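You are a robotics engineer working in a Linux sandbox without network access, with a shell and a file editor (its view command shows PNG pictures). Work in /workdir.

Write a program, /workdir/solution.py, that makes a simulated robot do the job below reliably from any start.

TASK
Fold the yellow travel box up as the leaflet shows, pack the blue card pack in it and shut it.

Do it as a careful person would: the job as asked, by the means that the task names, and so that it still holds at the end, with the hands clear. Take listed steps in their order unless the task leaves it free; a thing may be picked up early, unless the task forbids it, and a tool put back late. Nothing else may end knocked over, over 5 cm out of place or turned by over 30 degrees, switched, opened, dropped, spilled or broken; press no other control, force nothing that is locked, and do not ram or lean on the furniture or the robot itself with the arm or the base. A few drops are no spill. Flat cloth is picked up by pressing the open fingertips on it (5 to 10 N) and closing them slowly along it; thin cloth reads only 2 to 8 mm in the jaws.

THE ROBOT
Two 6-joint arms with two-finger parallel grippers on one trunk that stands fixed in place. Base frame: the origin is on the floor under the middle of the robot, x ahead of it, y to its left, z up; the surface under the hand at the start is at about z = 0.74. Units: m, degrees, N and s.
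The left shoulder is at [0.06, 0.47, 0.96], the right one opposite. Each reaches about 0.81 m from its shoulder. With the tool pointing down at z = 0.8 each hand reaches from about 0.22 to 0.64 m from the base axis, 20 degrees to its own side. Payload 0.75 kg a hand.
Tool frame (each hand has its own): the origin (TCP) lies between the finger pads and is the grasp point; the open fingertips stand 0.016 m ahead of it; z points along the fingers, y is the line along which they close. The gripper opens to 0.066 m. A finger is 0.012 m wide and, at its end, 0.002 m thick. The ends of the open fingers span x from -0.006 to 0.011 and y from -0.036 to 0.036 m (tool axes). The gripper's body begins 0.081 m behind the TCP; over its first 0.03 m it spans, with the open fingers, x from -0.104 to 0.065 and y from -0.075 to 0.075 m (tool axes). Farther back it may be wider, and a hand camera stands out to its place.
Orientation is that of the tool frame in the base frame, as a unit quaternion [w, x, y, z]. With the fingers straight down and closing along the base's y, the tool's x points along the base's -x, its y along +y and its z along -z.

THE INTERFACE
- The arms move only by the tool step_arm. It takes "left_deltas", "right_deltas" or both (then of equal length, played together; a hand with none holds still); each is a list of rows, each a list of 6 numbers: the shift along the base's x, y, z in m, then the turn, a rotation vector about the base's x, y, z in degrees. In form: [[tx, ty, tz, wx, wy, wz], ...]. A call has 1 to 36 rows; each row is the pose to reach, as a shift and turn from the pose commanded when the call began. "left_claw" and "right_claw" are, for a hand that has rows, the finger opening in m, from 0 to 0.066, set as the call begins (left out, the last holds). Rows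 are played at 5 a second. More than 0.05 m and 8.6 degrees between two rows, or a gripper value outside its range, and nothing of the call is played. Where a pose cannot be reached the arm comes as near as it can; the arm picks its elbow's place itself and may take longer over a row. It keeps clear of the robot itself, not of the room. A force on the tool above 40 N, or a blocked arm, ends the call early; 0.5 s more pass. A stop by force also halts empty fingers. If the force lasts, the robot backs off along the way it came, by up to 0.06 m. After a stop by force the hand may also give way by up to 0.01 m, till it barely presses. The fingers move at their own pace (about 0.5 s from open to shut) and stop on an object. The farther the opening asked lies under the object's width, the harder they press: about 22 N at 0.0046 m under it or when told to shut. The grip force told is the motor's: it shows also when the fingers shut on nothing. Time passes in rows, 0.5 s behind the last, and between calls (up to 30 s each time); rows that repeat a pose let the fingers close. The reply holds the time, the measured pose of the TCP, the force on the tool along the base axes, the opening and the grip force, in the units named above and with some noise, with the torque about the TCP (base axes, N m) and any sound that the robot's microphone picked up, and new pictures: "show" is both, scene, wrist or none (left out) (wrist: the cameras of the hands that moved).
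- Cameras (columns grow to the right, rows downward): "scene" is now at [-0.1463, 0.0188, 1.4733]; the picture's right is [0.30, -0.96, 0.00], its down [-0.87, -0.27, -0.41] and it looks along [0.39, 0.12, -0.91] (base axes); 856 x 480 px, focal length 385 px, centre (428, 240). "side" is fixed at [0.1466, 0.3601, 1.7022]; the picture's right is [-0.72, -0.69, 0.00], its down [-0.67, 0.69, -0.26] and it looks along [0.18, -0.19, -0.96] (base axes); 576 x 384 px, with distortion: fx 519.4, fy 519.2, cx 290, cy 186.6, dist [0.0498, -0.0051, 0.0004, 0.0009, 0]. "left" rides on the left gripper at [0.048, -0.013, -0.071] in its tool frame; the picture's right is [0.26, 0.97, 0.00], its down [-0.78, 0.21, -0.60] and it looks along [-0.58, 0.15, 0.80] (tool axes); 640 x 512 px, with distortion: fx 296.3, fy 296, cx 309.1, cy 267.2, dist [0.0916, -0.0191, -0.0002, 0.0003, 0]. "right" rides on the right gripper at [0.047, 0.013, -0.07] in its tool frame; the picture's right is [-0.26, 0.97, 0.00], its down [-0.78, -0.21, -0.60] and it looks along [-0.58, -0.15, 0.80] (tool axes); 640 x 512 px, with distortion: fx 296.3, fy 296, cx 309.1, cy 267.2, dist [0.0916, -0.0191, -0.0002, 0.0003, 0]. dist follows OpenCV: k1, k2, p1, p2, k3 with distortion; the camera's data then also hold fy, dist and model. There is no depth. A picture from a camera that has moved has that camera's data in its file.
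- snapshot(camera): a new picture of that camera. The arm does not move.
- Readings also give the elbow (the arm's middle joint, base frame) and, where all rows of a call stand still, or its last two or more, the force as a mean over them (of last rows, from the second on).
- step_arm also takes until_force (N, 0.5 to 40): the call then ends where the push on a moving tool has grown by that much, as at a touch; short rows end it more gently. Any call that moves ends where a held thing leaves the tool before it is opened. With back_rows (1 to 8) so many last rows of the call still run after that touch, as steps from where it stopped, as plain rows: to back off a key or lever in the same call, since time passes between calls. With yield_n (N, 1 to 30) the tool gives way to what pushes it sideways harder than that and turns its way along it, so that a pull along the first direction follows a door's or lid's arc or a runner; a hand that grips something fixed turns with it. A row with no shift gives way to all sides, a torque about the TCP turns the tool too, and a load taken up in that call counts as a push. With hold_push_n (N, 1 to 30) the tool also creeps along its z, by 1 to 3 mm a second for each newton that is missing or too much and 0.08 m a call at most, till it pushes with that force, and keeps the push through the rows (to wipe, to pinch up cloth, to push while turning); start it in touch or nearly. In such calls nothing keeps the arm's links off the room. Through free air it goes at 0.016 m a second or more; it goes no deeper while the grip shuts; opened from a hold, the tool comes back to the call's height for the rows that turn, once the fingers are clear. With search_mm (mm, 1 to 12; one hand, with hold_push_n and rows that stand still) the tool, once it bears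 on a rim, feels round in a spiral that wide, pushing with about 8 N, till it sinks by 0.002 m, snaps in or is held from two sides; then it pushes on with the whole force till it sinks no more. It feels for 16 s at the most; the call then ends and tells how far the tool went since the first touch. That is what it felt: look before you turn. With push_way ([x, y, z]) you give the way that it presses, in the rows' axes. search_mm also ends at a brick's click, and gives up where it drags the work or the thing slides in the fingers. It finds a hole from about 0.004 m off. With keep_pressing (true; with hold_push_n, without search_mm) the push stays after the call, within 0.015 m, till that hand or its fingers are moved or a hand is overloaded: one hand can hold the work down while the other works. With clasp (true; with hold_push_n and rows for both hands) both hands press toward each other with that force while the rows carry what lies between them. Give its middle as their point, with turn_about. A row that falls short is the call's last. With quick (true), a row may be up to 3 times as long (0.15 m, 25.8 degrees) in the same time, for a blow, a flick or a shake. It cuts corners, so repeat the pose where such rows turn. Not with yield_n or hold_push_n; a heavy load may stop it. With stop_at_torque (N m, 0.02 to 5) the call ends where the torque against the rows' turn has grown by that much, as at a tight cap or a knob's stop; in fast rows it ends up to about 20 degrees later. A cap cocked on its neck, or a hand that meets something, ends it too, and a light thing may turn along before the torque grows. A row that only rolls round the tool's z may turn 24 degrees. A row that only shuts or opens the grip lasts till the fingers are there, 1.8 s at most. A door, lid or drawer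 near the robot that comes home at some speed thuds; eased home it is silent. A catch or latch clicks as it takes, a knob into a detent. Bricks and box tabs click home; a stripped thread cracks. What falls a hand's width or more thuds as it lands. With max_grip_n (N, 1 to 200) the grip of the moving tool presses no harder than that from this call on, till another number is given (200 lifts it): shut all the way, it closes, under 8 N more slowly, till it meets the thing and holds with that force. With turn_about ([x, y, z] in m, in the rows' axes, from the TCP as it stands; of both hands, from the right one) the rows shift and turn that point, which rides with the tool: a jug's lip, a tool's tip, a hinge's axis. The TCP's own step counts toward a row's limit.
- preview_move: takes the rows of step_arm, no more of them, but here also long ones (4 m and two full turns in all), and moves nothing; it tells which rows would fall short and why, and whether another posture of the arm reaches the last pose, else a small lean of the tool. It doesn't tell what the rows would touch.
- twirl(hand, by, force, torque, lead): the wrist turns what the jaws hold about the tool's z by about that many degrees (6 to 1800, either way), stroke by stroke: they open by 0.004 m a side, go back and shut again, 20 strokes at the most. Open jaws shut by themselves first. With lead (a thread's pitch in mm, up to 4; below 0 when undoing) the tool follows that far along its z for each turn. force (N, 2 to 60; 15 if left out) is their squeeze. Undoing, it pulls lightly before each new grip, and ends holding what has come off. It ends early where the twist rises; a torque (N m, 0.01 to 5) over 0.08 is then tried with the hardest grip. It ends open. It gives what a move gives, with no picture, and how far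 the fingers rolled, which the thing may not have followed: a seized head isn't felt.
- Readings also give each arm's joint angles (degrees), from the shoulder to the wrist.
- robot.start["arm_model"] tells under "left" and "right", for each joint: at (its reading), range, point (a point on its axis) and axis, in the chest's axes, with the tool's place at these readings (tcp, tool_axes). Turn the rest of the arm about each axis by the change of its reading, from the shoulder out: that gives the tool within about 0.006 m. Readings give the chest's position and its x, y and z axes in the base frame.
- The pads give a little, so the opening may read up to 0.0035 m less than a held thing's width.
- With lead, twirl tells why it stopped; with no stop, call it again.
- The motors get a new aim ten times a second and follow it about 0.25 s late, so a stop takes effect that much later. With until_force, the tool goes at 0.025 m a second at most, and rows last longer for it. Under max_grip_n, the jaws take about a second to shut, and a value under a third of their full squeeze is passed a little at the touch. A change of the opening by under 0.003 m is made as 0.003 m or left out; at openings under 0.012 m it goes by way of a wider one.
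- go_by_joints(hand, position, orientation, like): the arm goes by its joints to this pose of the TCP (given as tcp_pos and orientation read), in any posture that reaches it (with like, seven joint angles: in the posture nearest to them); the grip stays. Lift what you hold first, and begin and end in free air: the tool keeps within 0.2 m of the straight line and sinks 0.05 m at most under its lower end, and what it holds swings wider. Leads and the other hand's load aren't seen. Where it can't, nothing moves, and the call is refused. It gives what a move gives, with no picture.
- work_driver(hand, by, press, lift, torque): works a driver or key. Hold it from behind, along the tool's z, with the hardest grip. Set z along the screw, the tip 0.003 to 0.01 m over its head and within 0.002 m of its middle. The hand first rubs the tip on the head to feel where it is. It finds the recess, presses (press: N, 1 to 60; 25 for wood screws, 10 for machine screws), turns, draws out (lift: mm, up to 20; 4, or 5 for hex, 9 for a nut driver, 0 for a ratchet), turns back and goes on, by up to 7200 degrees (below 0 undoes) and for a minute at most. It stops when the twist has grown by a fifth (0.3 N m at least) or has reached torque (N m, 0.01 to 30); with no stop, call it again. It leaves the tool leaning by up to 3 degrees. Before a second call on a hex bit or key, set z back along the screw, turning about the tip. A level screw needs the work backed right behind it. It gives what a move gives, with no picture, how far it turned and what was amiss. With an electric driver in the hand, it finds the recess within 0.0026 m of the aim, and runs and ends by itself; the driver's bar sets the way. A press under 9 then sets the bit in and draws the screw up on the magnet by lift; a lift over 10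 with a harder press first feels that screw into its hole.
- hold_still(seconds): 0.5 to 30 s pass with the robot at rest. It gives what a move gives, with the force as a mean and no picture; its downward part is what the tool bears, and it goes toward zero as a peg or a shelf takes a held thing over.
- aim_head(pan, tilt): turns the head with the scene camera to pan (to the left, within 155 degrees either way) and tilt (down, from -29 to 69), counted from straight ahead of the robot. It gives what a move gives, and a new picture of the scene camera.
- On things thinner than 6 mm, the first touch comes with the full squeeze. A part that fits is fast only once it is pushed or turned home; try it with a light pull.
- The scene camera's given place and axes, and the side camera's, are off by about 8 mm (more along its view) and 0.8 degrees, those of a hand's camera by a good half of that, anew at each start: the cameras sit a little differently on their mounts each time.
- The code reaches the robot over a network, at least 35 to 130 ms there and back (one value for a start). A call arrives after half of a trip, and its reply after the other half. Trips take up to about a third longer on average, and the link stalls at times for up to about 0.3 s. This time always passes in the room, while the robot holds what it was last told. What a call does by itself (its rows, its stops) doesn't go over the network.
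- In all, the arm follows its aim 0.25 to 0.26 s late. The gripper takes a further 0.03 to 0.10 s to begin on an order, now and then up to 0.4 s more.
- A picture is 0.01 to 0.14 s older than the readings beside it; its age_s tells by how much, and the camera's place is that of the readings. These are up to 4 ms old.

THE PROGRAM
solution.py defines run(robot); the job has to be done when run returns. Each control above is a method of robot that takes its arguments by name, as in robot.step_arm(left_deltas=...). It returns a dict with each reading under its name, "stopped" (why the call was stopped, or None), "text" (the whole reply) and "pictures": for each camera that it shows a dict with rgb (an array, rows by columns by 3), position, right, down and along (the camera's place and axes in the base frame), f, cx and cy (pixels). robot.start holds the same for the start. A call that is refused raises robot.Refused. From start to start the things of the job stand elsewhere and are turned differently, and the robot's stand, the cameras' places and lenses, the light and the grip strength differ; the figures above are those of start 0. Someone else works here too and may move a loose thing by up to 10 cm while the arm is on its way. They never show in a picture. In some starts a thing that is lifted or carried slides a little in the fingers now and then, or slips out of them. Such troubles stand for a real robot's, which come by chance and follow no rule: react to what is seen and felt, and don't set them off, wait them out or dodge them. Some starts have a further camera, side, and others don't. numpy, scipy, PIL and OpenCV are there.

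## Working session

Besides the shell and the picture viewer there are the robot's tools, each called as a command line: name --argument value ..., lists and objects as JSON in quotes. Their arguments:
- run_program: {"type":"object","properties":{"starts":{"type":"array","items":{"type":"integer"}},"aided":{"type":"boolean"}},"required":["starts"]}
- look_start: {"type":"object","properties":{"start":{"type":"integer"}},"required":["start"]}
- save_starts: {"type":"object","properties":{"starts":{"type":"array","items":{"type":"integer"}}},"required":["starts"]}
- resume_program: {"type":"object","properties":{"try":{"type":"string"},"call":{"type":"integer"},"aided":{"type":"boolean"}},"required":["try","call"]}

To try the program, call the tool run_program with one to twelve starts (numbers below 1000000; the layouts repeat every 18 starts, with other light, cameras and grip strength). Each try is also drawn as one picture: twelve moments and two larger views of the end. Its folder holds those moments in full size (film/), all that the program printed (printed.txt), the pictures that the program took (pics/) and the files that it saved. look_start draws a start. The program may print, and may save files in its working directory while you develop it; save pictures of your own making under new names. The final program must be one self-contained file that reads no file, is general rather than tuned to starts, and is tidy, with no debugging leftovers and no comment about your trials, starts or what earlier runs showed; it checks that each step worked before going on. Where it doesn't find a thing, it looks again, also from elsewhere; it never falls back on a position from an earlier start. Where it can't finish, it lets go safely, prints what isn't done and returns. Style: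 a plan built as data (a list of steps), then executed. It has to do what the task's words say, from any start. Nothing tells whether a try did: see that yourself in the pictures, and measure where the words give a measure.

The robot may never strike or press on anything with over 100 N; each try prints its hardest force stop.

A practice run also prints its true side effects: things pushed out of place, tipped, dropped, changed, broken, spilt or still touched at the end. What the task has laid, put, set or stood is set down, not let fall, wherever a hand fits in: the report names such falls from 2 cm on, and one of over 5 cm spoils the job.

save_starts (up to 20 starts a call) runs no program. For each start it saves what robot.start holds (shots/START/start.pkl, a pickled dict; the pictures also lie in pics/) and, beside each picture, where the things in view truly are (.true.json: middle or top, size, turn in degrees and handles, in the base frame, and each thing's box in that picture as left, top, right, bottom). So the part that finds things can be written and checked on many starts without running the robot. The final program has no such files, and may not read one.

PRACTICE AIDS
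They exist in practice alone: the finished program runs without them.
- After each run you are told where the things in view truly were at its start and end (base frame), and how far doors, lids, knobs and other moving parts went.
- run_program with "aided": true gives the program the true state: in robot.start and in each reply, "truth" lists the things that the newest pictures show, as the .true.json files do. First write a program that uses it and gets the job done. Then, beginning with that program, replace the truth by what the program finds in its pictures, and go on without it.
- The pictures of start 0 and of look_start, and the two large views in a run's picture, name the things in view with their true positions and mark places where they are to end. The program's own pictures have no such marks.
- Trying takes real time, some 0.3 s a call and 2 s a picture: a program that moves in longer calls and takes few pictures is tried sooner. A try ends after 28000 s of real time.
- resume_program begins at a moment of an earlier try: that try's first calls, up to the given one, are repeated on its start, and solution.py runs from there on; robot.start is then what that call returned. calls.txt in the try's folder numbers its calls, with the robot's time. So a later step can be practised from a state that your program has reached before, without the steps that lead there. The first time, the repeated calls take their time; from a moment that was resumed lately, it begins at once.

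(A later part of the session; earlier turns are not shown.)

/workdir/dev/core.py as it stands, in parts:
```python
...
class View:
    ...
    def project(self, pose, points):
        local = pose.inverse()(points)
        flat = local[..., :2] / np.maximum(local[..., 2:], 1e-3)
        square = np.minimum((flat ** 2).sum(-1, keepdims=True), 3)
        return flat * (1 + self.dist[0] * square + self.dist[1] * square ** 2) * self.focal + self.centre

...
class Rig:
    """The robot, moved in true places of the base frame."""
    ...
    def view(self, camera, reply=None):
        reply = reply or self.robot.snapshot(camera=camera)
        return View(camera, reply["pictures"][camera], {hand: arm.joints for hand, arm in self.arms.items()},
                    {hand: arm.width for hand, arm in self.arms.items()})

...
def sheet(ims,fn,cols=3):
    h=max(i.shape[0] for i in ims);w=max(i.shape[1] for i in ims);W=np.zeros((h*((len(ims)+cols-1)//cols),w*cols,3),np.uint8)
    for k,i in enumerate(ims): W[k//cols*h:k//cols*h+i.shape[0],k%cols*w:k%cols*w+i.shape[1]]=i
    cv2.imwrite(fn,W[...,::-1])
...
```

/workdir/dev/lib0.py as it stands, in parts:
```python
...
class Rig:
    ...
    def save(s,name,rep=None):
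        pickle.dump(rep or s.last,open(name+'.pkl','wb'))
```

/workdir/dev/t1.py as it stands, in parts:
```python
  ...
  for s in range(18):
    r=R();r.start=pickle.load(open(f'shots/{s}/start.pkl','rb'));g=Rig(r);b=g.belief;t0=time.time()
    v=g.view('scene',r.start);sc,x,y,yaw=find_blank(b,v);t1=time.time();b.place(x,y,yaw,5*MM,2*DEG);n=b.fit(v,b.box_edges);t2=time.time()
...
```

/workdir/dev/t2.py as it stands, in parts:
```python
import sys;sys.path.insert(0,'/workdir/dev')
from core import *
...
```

run_program --starts '[9]' --aided true

```text
start 9: the program ran to its end; ended at 45 s after 30 calls; force stops 0; side effects: travel box is still touched; picture: runs/006_start9/film.png
truly, at the start (base frame, m): yellow travel box middle [0.285, 0.012, 0.741], turned -73.0 degrees; blue card pack middle [0.357, -0.223, 0.752], turned -120.0 degrees; yellow travel box inside top [0.289, 0.013, 0.742], turned -73.0 degrees; yellow travel box left back ear middle [0.326, 0.143, 0.741], turned to 0.0 degrees (shut 90.0, open 0.0); yellow travel box right inner wall middle [0.334, -0.146, 0.741], turned to 0.0 degrees (shut 90.0, open 0.0); yellow travel box back wall middle [0.361, 0.036, 0.741], turned to -0.0 degrees (shut 90.0, open 0.0); yellow travel box left lid wing middle [0.408, 0.155, 0.741], turned to 0.0 degrees (shut 90.0, open 0.0); yellow travel box left outer wall middle [0.251, 0.121, 0.741], turned to -0.0 degrees (shut 90.0, open 0.0); yellow travel box left wall top middle [0.243, 0.146, 0.741], turned to 0.0 degrees (shut 90.0, open 0.0); yellow travel box right wall top middle [0.327, -0.122, 0.741], turned to 0.0 degrees (shut 90.0, open 0.0); yellow travel box lid middle [0.436, 0.059, 0.741], turned to -0.0 degrees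 (shut 90.0, open 0.0); yellow travel box left inner wall middle [0.236, 0.17, 0.741], turned to 0.0 degrees (shut 90.0, open 0.0); yellow travel box right outer wall middle [0.319, -0.097, 0.741], turned to -0.0 degrees (shut 90.0, open 0.0); yellow travel box right front ear middle [0.244, -0.119, 0.741], turned to -0.0 degrees (shut 90.0, open 0.0); yellow travel box left front ear middle [0.177, 0.096, 0.741], turned to -0.0 degrees (shut 90.0, open 0.0); yellow travel box right back ear middle [0.393, -0.072, 0.741], turned to 0.0 degrees (shut 90.0, open 0.0)
truly, at the end (base frame, m): yellow travel box middle [0.286, 0.018, 0.741], turned -73.0 degrees; blue card pack middle [0.357, -0.223, 0.752], turned -120.0 degrees; yellow travel box inside top [0.29, 0.02, 0.742], turned -73.0 degrees; yellow travel box back wall middle [0.362, 0.042, 0.741], turned to -0.0 degrees (shut 90.0, open 0.0); yellow travel box front wall middle [0.211, -0.005, 0.741], turned to 0.1 degrees (shut 90.0, open 0.0); yellow travel box right outer wall middle [0.32, -0.091, 0.741], turned to 0.0 degrees (shut 90.0, open 0.0); yellow travel box right wall top middle [0.328, -0.116, 0.741], turned to -0.0 degrees (shut 90.0, open 0.0); yellow travel box right back ear middle [0.394, -0.066, 0.741], turned to 0.0 degrees (shut 90.0, open 0.0); yellow travel box right front ear middle [0.245, -0.112, 0.741], turned to 0.0 degrees (shut 90.0, open 0.0); yellow travel box right inner wall middle [0.335, -0.14, 0.741], turned to -0.0 degrees (shut 90.0, open 0.0); yellow travel box left outer wall middle [0.252, 0.128, 0.741], turned to 0.0 degrees (shut 90.0, open 0.0); yellow travel box left back ear middle [0.328, 0.149, 0.741], turned to 0.0 degrees (shut 90.0, open 0.0); yellow travel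 box lid middle [0.437, 0.065, 0.741], turned to -0.0 degrees (shut 90.0, open 0.0); yellow travel box left front ear middle [0.178, 0.103, 0.741], turned to 0.0 degrees (shut 90.0, open 0.0); yellow travel box left wall top middle [0.245, 0.152, 0.741], turned to -0.0 degrees (shut 90.0, open 0.0); yellow travel box left inner wall middle [0.237, 0.177, 0.741], turned to -0.0 degrees (shut 90.0, open 0.0)
truly, parts that move: yellow travel box left back ear turns from 90 (shut) to 0 (open) degrees: 0 at the start, 0 to 0 on the way, 0 at the end; yellow travel box right inner wall turns from 90 (shut) to 0 (open) degrees: 0 at the start, 0 to 0 on the way, -0 at the end; yellow travel box back wall turns from 90 (shut) to 0 (open) degrees: -0 at the start, -0 to -0 on the way, -0 at the end; yellow travel box left lid wing turns from 90 (shut) to 0 (open) degrees: 0 at the start, 0 to 0 on the way, 0 at the end; yellow travel box left outer wall turns from 90 (shut) to 0 (open) degrees: -0 at the start, -0 to -0 on the way, 0 at the end; yellow travel box left wall top turns from 90 (shut) to 0 (open) degrees: 0 at the start, 0 to 0 on the way, -0 at the end; yellow travel box right wall top turns from 90 (shut) to 0 (open) degrees: 0 at the start, 0 to 0 on the way, -0 at the end; yellow travel box lid turns from 90 (shut) to 0 (open) degrees: -0 at the start, -0 to -0 on the way, -0 at the end
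above [  1.21 -20.01   9.64]
press [-28.34 -14.83   4.04] [ 37.56 -15.03   4.74] [-2.9 -8.1 14.5]
CHECKPOINT held call 13
above [  1.19 206.66  55.03]
touch [  1.95 207.11  51.93] [ 0.9 -0.2  1.4]
[0] touch: box [0.286, 0.018, 0.741] 17 t0 
188 [  2.07 197.44  54.25] [-1.1  2.3  0.2]
[1] v188: box [0.286, 0.018, 0.741] 17 t0 
183 [  1.81 192.16  54.76] [-1.4  1.7  0.7]
[2] v183: box [0.286, 0.018, 0.741] 17 t0 
176 [  1.9  184.76  55.37] [-0.7  0.8  0.9]
[3] v176: box [0.286, 0.018, 0.741] 17 t0 
10 [ -3.64 189.26  70.05]
[4] a10: box [0.286, 0.018, 0.741] 17 t0 
30 [ -1.09 175.11  97.86]
[5] a30: box [0.286, 0.018, 0.741] 17 t0 
60 [ -2.97 147.37 126.64]
[6] a60: box [0.286, 0.018, 0.741] 17 t0 
[7] off: box [0.286, 0.018, 0.741] 17 t0 
0.0095, 0.7555]
right_orientation: [-0.137, 0.789, -0.558, -0.217]
right_contact_force: [-1.8, -5.2, 13.4]
right_moment: [-0.21, 0.45, 0.08]
right_grip_width: 0.0659
right_gripper_force: 0.0
right_joint angles: [54.0, 42.2, 0.0, 93.2, 44.8, 36.9, -90.4]
right_elbow: [0.204, -0.271, 1.1419]
left joints allow a turn about the tool's z of: [150.0, -200.0]
chest position: [-0.0, -0.0002, 0.9598]
chest axes: [[1.0, 0.0, 0.0001], [0.0, 1.0, 0.0001], [-0.0001, -0.0001, 1.0]]
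head pan, tilt: [4.9, 55.1]
```

```bash
cd /workdir/runs/006_start9 && sed -n 11,18p calls.txt | cut -c1-300; ls; python3 -c "
from PIL import Image
a=Image.open('sheet.png');a.resize((a.width*2//3,a.height*2//3)).save('/workdir/pics/t.png')"
```

```text
11 24.9 s step_arm
12 28.1 s step_arm
13 29.7 s step_arm
14 32.0 s step_arm
15 33.0 s step_arm
16 33.1 s snapshot
17 34.5 s step_arm
18 34.6 s snapshot
calls.txt
ck_held.pkl
film
film.png
pics
printed.txt
sheet.png
solution.py
```

View /workdir/pics/t.png

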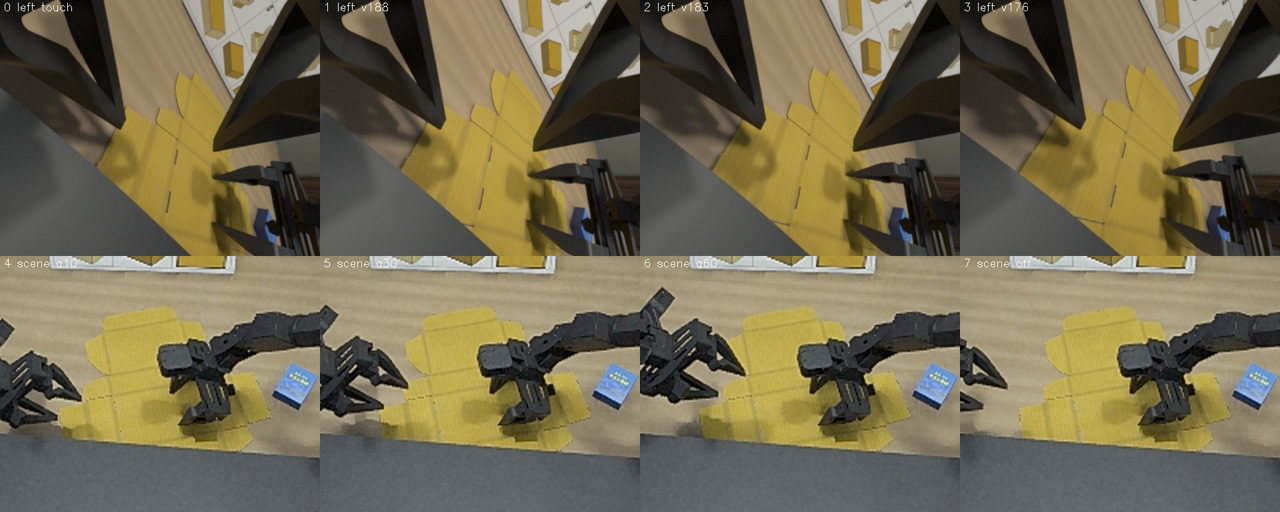

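```bash
cd /workdir && cat > dev/t3.py <<'E'
import sys;sys.path.insert(0,'/workdir/dev')
from core import *
class R: pass
ims=[]
for s in range(18):
    r=R();r.start=pickle.load(open(f'shots/{s}/start.pkl','rb'));g=Rig(r);v=g.view('scene',r.start)
    xs,ys=np.meshgrid(np.arange(.85,.1,-.003),np.arange(.55,-.55,-.003),indexing='ij');P=np.stack([xs,ys,0*xs+.74],-1)
    m=v.project(v.stated,P).astype(np.float32);im=cv2.remap(v.rgb,m[...,0],m[...,1],cv2.INTER_LINEAR)
    for x in(.2,.3,.4,.5,.6,.7): im[int((.85-x)/.003),::3]=(255,0,0) if x in(.3,.6) else (255,255,255)
    for y in np.arange(-.5,.51,.1): im[::3,int((.55-y)/.003)]=(255,0,0) if abs(y)<.01 else (255,255,255)
    cv2.putText(im,str(s),(5,20),0,.7,(0,255,0),2);ims.append(im)
sheet(ims,'pics/t.png',5)
E
python3 dev/t3.py
```

```text
(no output)
```

View /workdir/pics/t.png

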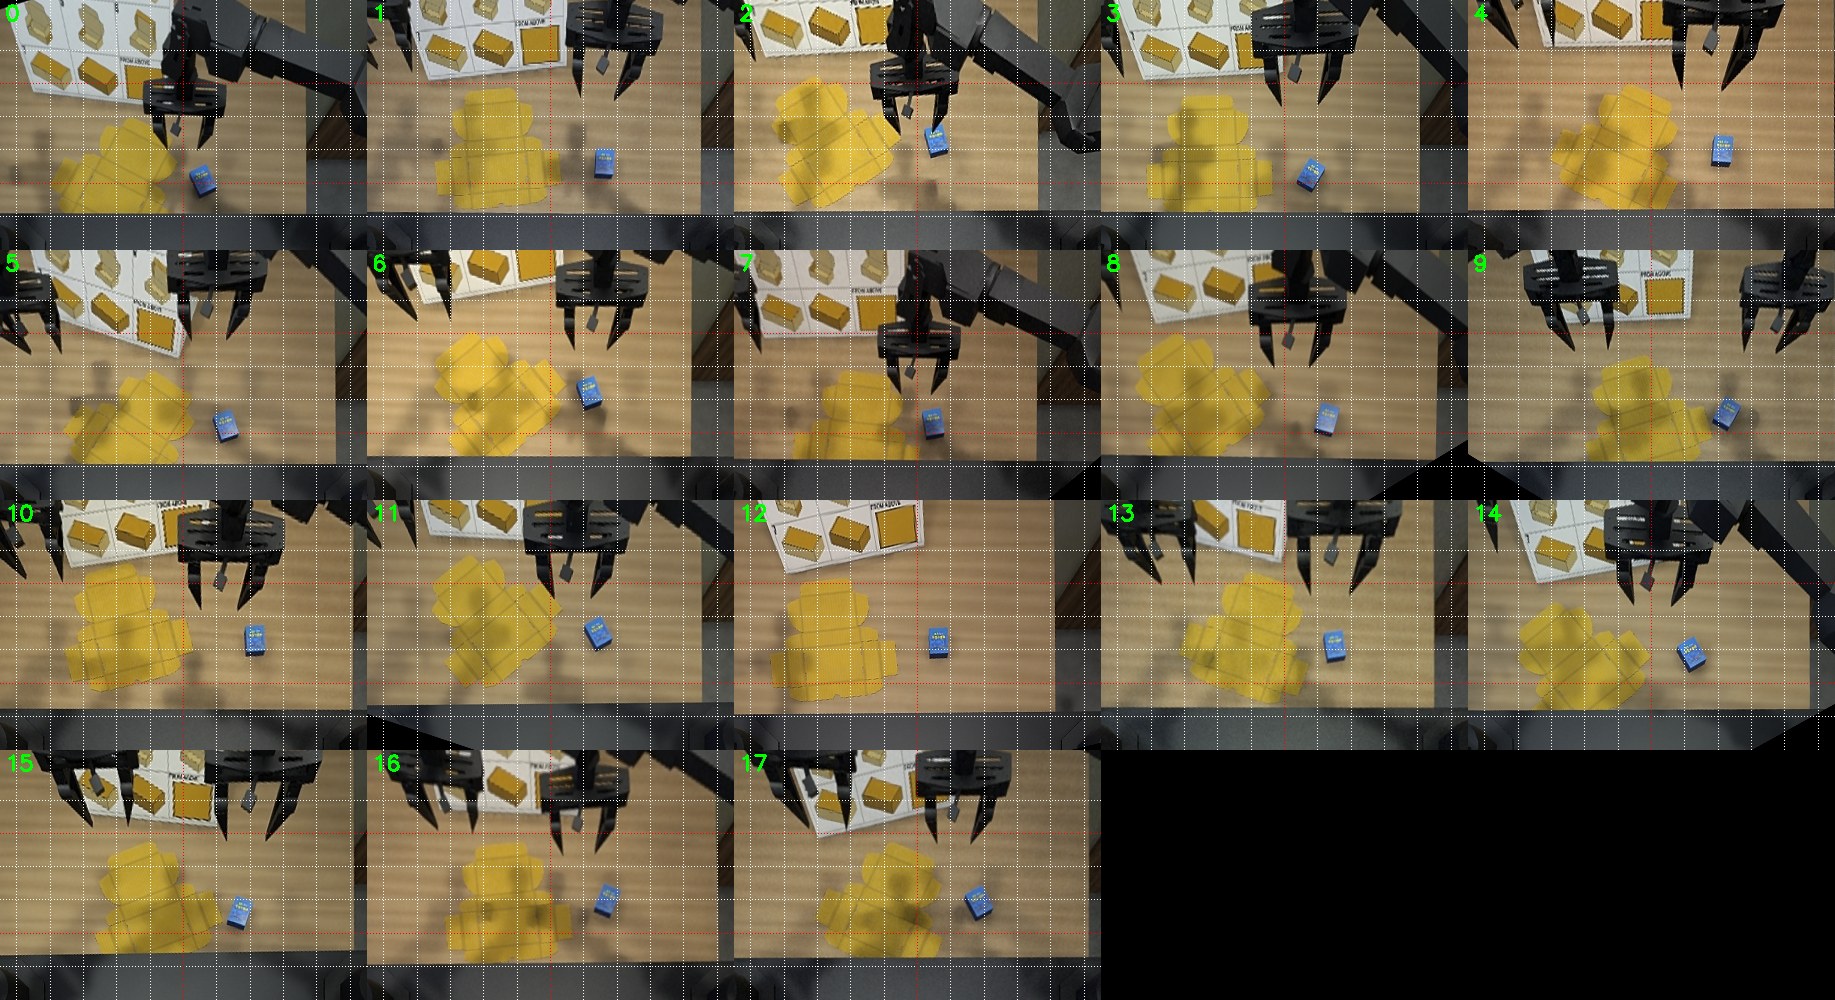

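```bash
cd /workdir && ls -la . src dev runs && wc -l src/*.py dev/*.py
```

```text
.:
total 80
drwxr-xr-x  8 agent agent  4096 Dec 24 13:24 .
drwxr-xr-x 22 root  root   4096 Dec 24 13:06 ..
drwxr-xr-x  3 agent agent  4096 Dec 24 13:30 dev
-rw-r--r--  1 agent agent  1206 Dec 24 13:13 geo.py
drwxr-xr-x  2 agent agent  4096 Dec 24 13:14 pics
drwxr-xr-x  7 agent agent  4096 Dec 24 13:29 runs
drwxr-xr-x 39 agent agent  4096 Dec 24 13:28 shots
-rw-r--r--  1 agent agent 37044 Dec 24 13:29 solution.py
drwxr-xr-x  2 agent agent  4096 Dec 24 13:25 src
drwxr-xr-x  3 agent agent  4096 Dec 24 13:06 start0

dev:
total 244
drwxr-xr-x 3 agent agent   4096 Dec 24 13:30 .
drwxr-xr-x 8 agent agent   4096 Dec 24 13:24 ..
drwxr-xr-x 2 agent agent   4096 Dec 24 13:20 __pycache__
-rw-r--r-- 1 agent agent    347 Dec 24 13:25 build.py
-rw-r--r-- 1 agent agent 113893 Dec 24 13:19 cal.pkl
-rw-r--r-- 1 agent agent  36042 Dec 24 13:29 core.py
-rw-r--r-- 1 agent agent    784 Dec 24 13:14 e1.py
-rw-r--r-- 1 agent agent   1346 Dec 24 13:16 e2.py
-rw-r--r-- 1 agent agent   1505 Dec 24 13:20 e3.py
-rw-r--r-- 1 agent agent   1001 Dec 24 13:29 e4.py
-rw-r--r-- 1 agent agent   2153 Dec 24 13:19 errfit.py
-rw-r--r-- 1 agent agent   4234 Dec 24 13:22 fingfit.py
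-rw-r--r-- 1 agent agent   4540 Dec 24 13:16 flatfit.py
-rw-r--r-- 1 agent agent   1116 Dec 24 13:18 fv.py
-rw-r--r-- 1 agent agent   4220 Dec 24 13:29 harness.py
-rw-r--r-- 1 agent agent   2741 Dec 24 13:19 kin.py
-rw-r--r-- 1 agent agent   1955 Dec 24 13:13 lib0.py
-rw-r--r-- 1 agent agent   1186 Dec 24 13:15 ortho.py
-rw-r--r-- 1 agent agent   1691 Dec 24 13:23 playfit.py
-rw-r--r-- 1 agent agent   1096 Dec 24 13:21 plot.py
-rw-r--r-- 1 agent agent    793 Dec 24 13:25 t1.py
-rw-r--r-- 1 agent agent   1110 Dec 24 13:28 t2.py
-rw-r--r-- 1 agent agent    726 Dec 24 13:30 t3.py

runs:
total 28
drwxr-xr-x 7 agent agent 4096 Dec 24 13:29 .
drwxr-xr-x 8 agent agent 4096 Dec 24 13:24 ..
drwxr-xr-x 4 agent agent 4096 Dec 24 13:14 002_start12
drwxr-xr-x 4 agent agent 4096 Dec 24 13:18 003_start27
drwxr-xr-x 4 agent agent 4096 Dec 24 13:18 003_start9
drwxr-xr-x 4 agent agent 4096 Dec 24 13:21 004_start15
drwxr-xr-x 4 agent agent 4096 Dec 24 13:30 006_start9

src:
total 48
drwxr-xr-x 2 agent agent  4096 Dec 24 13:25 .
drwxr-xr-x 8 agent agent  4096 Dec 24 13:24 ..
-rw-r--r-- 1 agent agent  5527 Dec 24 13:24 10_geometry.py
-rw-r--r-- 1 agent agent  4819 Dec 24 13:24 20_box.py
-rw-r--r-- 1 agent agent 15612 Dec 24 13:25 30_vision.py
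-rw-r--r-- 1 agent agent  5863 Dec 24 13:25 40_motion.py
   147 src/10_geometry.py
   109 src/20_box.py
   297 src/30_vision.py
   125 src/40_motion.py
     6 dev/build.py
   746 dev/core.py
    14 dev/e1.py
    25 dev/e2.py
    30 dev/e3.py
    17 dev/e4.py
    31 dev/errfit.py
    60 dev/fingfit.py
    75 dev/flatfit.py
    22 dev/fv.py
    67 dev/harness.py
    46 dev/kin.py
    40 dev/lib0.py
    21 dev/ortho.py
    21 dev/playfit.py
    16 dev/plot.py
    16 dev/t1.py
    22 dev/t2.py
    12 dev/t3.py
  1965 total
```

```bash
cd /workdir && cat src/00*.py src/10_geometry.py src/20_box.py
```

```text
"""Folds the yellow travel box as the leaflet shows, packs the blue card pack and shuts the lid."""
from dataclasses import dataclass, field

import cv2
import numpy as np
from scipy.ndimage import map_coordinates
from scipy.spatial import ConvexHull
from scipy.spatial.transform import Rotation

MM = 0.001
DEG = np.pi / 180
HANDS = ("left", "right")
SIDE = {"left": 1, "right": -1}
TABLE_Z = 0.74
X, Y, Z = np.eye(3)


class Failed(Exception):
    """A step could not be done."""


# ---------------------------------------------------------------- geometry

def turn(vector):
    """Rotation matrix of a rotation vector (radians)."""
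    x, y, z = vector
    angle = np.sqrt(x * x + y * y + z * z)
    if angle < 1e-12:
        return np.eye(3)
    k = np.array([[0, -z, y], [z, 0, -x], [-y, x, 0]]) / angle
    return np.eye(3) + np.sin(angle) * k + (1 - np.cos(angle)) * k @ k


def rotvec(matrix):
    return Rotation.from_matrix(matrix).as_rotvec()


def unit(vector):
    vector = np.asarray(vector, float)
    return vector / np.linalg.norm(vector, axis=-1, keepdims=True)


class Pose:
    """A rigid transform; `a @ b` chains two of them and `a(points)` maps points."""

    def __init__(self, p=(0, 0, 0), R=np.eye(3)):
        self.p, self.R = np.array(p, float), np.array(R, float)

    def __matmul__(self, other):
        return Pose(self.R @ other.p + self.p, self.R @ other.R)

    def __call__(self, points):
        return np.asarray(points) @ self.R.T + self.p

    def inverse(self):
        return Pose(-self.R.T @ self.p, self.R.T)

    def toward(self, other, share):
        return Pose(self.p + share * (other.p - self.p), turn(share * rotvec(other.R @ self.R.T)) @ self.R)

    def gap(self, other):
        return np.linalg.norm(other.p - self.p), np.linalg.norm(rotvec(other.R @ self.R.T))


def about(point, vector):
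    """The turn by a rotation vector about a point."""
    R = turn(vector)
    return Pose(point - R @ point, R)


class Kinematics:
    """One arm's six joints, from the model that the robot gives."""
    JOINTS = [0, 1, 3, 4, 5, 6]

    def __init__(self, start, hand):
        model = start["arm_model"][hand]
        chest = Pose(start["chest position"], np.array(start["chest axes"]).T)
        self.zero = np.array(model["at"])[self.JOINTS] * DEG
        self.range = np.array(model["range"])[self.JOINTS] * DEG
        self.points = chest(np.array(model["point"])[self.JOINTS])
        self.axes = unit(np.array(model["axis"])[self.JOINTS] @ chest.R.T)
        self.tool = chest @ Pose(model["tcp"], turn(rotvec(np.array(model["tool_axes"]).T)))

    def forward(self, q):
        """The tool's pose, and each joint's axis and a point on it."""
        link, axes, points = Pose(), [], []
        for axis, point, angle in zip(self.axes, self.points, q - self.zero):
            axes.append(link.R @ axis)
            points.append(link(point))
            link = link @ about(point, axis * angle)
        return link @ self.tool, np.array(axes), np.array(points)

    def pose(self, q):
        return self.forward(q)[0]

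    def solve(self, goal, q):
        """The joint angles nearest to q that give the pose, and how far they miss it."""
        q = np.array(q, float)
        for _ in range(40):
            pose, axes, points = self.forward(q)
            miss = np.r_[goal.p - pose.p, 0.2 * rotvec(goal.R @ pose.R.T)]
            if np.abs(miss).max() < 1e-5:
                break
            J = np.vstack([np.cross(axes, pose.p - points).T, 0.2 * axes.T])
            step = np.linalg.solve(J.T @ J + 1e-5 * np.eye(6), J.T @ miss)
            q = np.clip(q + step * min(1, 0.3 / np.abs(step).max()), *self.range.T)
        return q, np.linalg.norm(miss)

    def gravity(self, q):
        """Roughly the torque of the arm's weight on each joint (N m)."""
        pose, axes, points = self.forward(q)
        masses = [(1, 0.8, (points[1] + points[2]) / 2), (2, 0.35, 0.7 * points[2] + 0.3 * points[4]),
                  (3, 0.4, 0.25 * points[2] + 0.75 * points[4]), (4, 0.1, points[4]),
                  (5, 0.65, pose([-0.015, 0, -0.1]))]
        torque = np.zeros(6)
        for link, mass, place in masses:
            arms = np.cross(place - points[:link + 1], -9.81 * mass * Z)
            torque[:link + 1] += (axes[:link + 1] * arms).sum(1)
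        return torque


# The gripper, in its tool frame.
TIP_Z = 16 * MM
TIP_X = 3.7 * MM
WIDE_OPEN = 0.066


def finger_corner(back, side, face, sign, width):
    """A corner of a finger's section `back` from its tip: side -1/+1 along x, face 0 inner, 1 outer."""
    x = -1.5 * MM - 0.34 * back if side < 0 else 8.9 * MM + 0.19 * back
    return np.array([x, sign * (width / 2 + (0.46 if face else 0.09) * back), TIP_Z - back])


def block(xs, ys, zs):
    return np.array([[x, y, z] for x in xs for y in ys for z in zs]) * MM


def gripper_parts(width):
    """Corners of the convex parts of a hand."""
    parts = []
    for sign in (1, -1):
        inner = sign * (width / 2 / MM + np.array([5, 26]))
        parts.append(np.array([finger_corner(back, side, face, sign, width)
                               for back in (0, 48 * MM) for side in (-1, 1) for face in (0, 1)]))
        parts.append(np.vstack([parts[-1][4:], block((-22, 33), inner, (-42, -52)), block((-20, 20), inner, (-70,))]))
    return parts + [block((-28, 25), (-75, 75), (-100, -70)), block((-35, 35), (-38, 38), (-200, -100)),
                    block((-104, -28), (-24, 24), (-132, -86)), block((25, 66), (-26, 26), (-90, -64))]


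# ---------------------------------------------------------------- the box
# Its frame: origin in the middle of the floor, u toward the lid, v to the left, w up. Outlines are in mm.

CARD = 1.6 * MM


@dataclass
class Panel:
    parent: str
    pivot: np.ndarray
    axis: np.ndarray
    outline: np.ndarray


def make_panels():
    def mirrored(half):
        return half + [(u, -v) for u, v in half[::-1]]

    def panel(parent, pivot, axis, outline):
        return Panel(parent, np.array([*pivot, 0]) * MM, axis, np.array(outline, float) * MM)

    ear = [(57.5, 88.4), (57.5, 135.5), (61, 139), (86.5, 139), (100, 114), (101.5, 88.4)]
    panels = {
        "floor": panel(None, (0, 0), Z, mirrored([(-56, 90.6), (56, 90.6)])),
        "front": panel("floor", (-56, 0), Y, mirrored(
            [(-92, 1.5), (-93.5, 5.5), (-97.5, 9.5), (-103, 11), (-103, 88.4), (-56, 88.4)])),
        "back": panel("floor", (56, 0), -Y, mirrored([(56, 88.4), (103, 88.4), (103, 82.8)])),
        "lid": panel("back", (103, 0), -Y, mirrored([(103, 82.8), (212.7, 82.8), (212.7, 77)])),
        "tuck": panel("lid", (212.7, 0), -Y, mirrored([(212.7, 77), (235, 77), (245, 74), (252, 67), (254.7, 57)])),
    }
    for hand, sign in SIDE.items():
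        for name, parent, hinge, outline in [
            ("front ear", "front", 88.4, [(-u, v) for u, v in ear]),
            ("back ear", "back", 88.4, ear),
            ("outer", "floor", 90.6, [(-55.3, 90.6), (-55.3, 137.8), (55.3, 137.8), (55.3, 90.6)]),
            ("top", hand + " outer", 137.8, [(-54.5, 137.8), (-54.5, 142.6), (54.5, 142.6), (54.5, 137.8)]),
            ("inner", hand + " top", 142.6, [(-54.3, 142.6), (-51.5, 188), (51.5, 188), (54.3, 142.6)]),
            ("wing", "lid", 82.8, [(104.5, 82.8), (107, 92), (115.5, 102), (130, 112.5), (155, 120.5),
                                   (196.5, 120.5), (209.5, 82.8)]),
        ]:
            panels[f"{hand} {name}"] = panel(parent, (0, sign * hinge), sign * X, [(u, sign * v) for u, v in outline])
    return panels


PANELS = make_panels()
NAMES = list(PANELS)
CREASES = NAMES[1:]
SLOTS = [np.array([(a * 18, b * 83), (a * 42, b * 83), (a * 42, b * 87), (a * 18, b * 87)]) * MM
         for a in (1, -1) for b in (1, -1)]


def carried_by(name):
    """The creases that move a panel."""
    return [] if name == "floor" else [name] + carried_by(PANELS[name].parent)


def fold(frame, angles):
    """Each panel's pose, for the box's frame and its creases' angles."""
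    poses = {"floor": frame}
    for name in CREASES:
        panel = PANELS[name]
        poses[name] = poses[panel.parent] @ about(panel.pivot, panel.axis * angles.get(name, 0))
    return poses


class Blank:
    """The flat blank as a map of panels, and points along the panels' rims."""
    CELL = 0.25 * MM
    CORNER = np.array([-110, -200]) * MM

    def __init__(self):
        self.map = np.full((1600, 1500), -1, np.int32)
        loops = [(k, PANELS[name].outline) for k, name in enumerate(NAMES)] + [(-1, slot) for slot in SLOTS]
        for label, loop in loops:
            cv2.fillPoly(self.map, [np.int32(np.round((loop - self.CORNER) / self.CELL))], label)
        rims = []
        for label, loop in loops:
            for a, b in zip(loop, np.roll(loop, -1, 0)):
                count = int(np.linalg.norm(b - a) / (3 * MM))
                normal = unit([b[1] - a[1], a[0] - b[0]])
                for share in (np.arange(count) + 0.5) / max(count, 1):
                    point = a + share * (b - a)
                    out = normal if self.label(point - 0.6 * MM * normal) == max(label, 0) else -normal
                    beyond = self.label(point + 0.6 * MM * out)
                    if beyond < max(label, 0):
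                        rims.append((max(label, 0), beyond, *point, 0, *out, 0))
        rims = np.array(rims)
        self.panel, self.hinged = rims[:, 0].astype(int), rims[:, 1] >= 0
        self.point, self.normal = rims[:, 2:5], rims[:, 5:]

    def label(self, points):
        cells = np.nan_to_num((np.asarray(points)[..., :2] - self.CORNER) / self.CELL + 0.5)
        cells = np.clip(cells, 0, [1499, 1599]).astype(int)
        return self.map[cells[..., 1], cells[..., 0]]

    def cast(self, poses, origin, rays):
        """The first panel that each ray meets (-1 for none), and how far off."""
        label, reach = np.full(rays.shape[:-1], -1), np.full(rays.shape[:-1], np.inf)
        for k, name in enumerate(NAMES):
            start, way = poses[name].inverse()(origin), rays @ poses[name].R
            length = -start[2] / np.where(np.abs(way[..., 2]) < 1e-9, 1e-9, way[..., 2])
            hit = (length > 0) & (length < reach) & (self.label(start + length[..., None] * way) == k)
            label[hit], reach[hit] = k, length[hit]
        return label, reach


BLANK = Blank()cat: 'src/00*.py': No such file or directory
```

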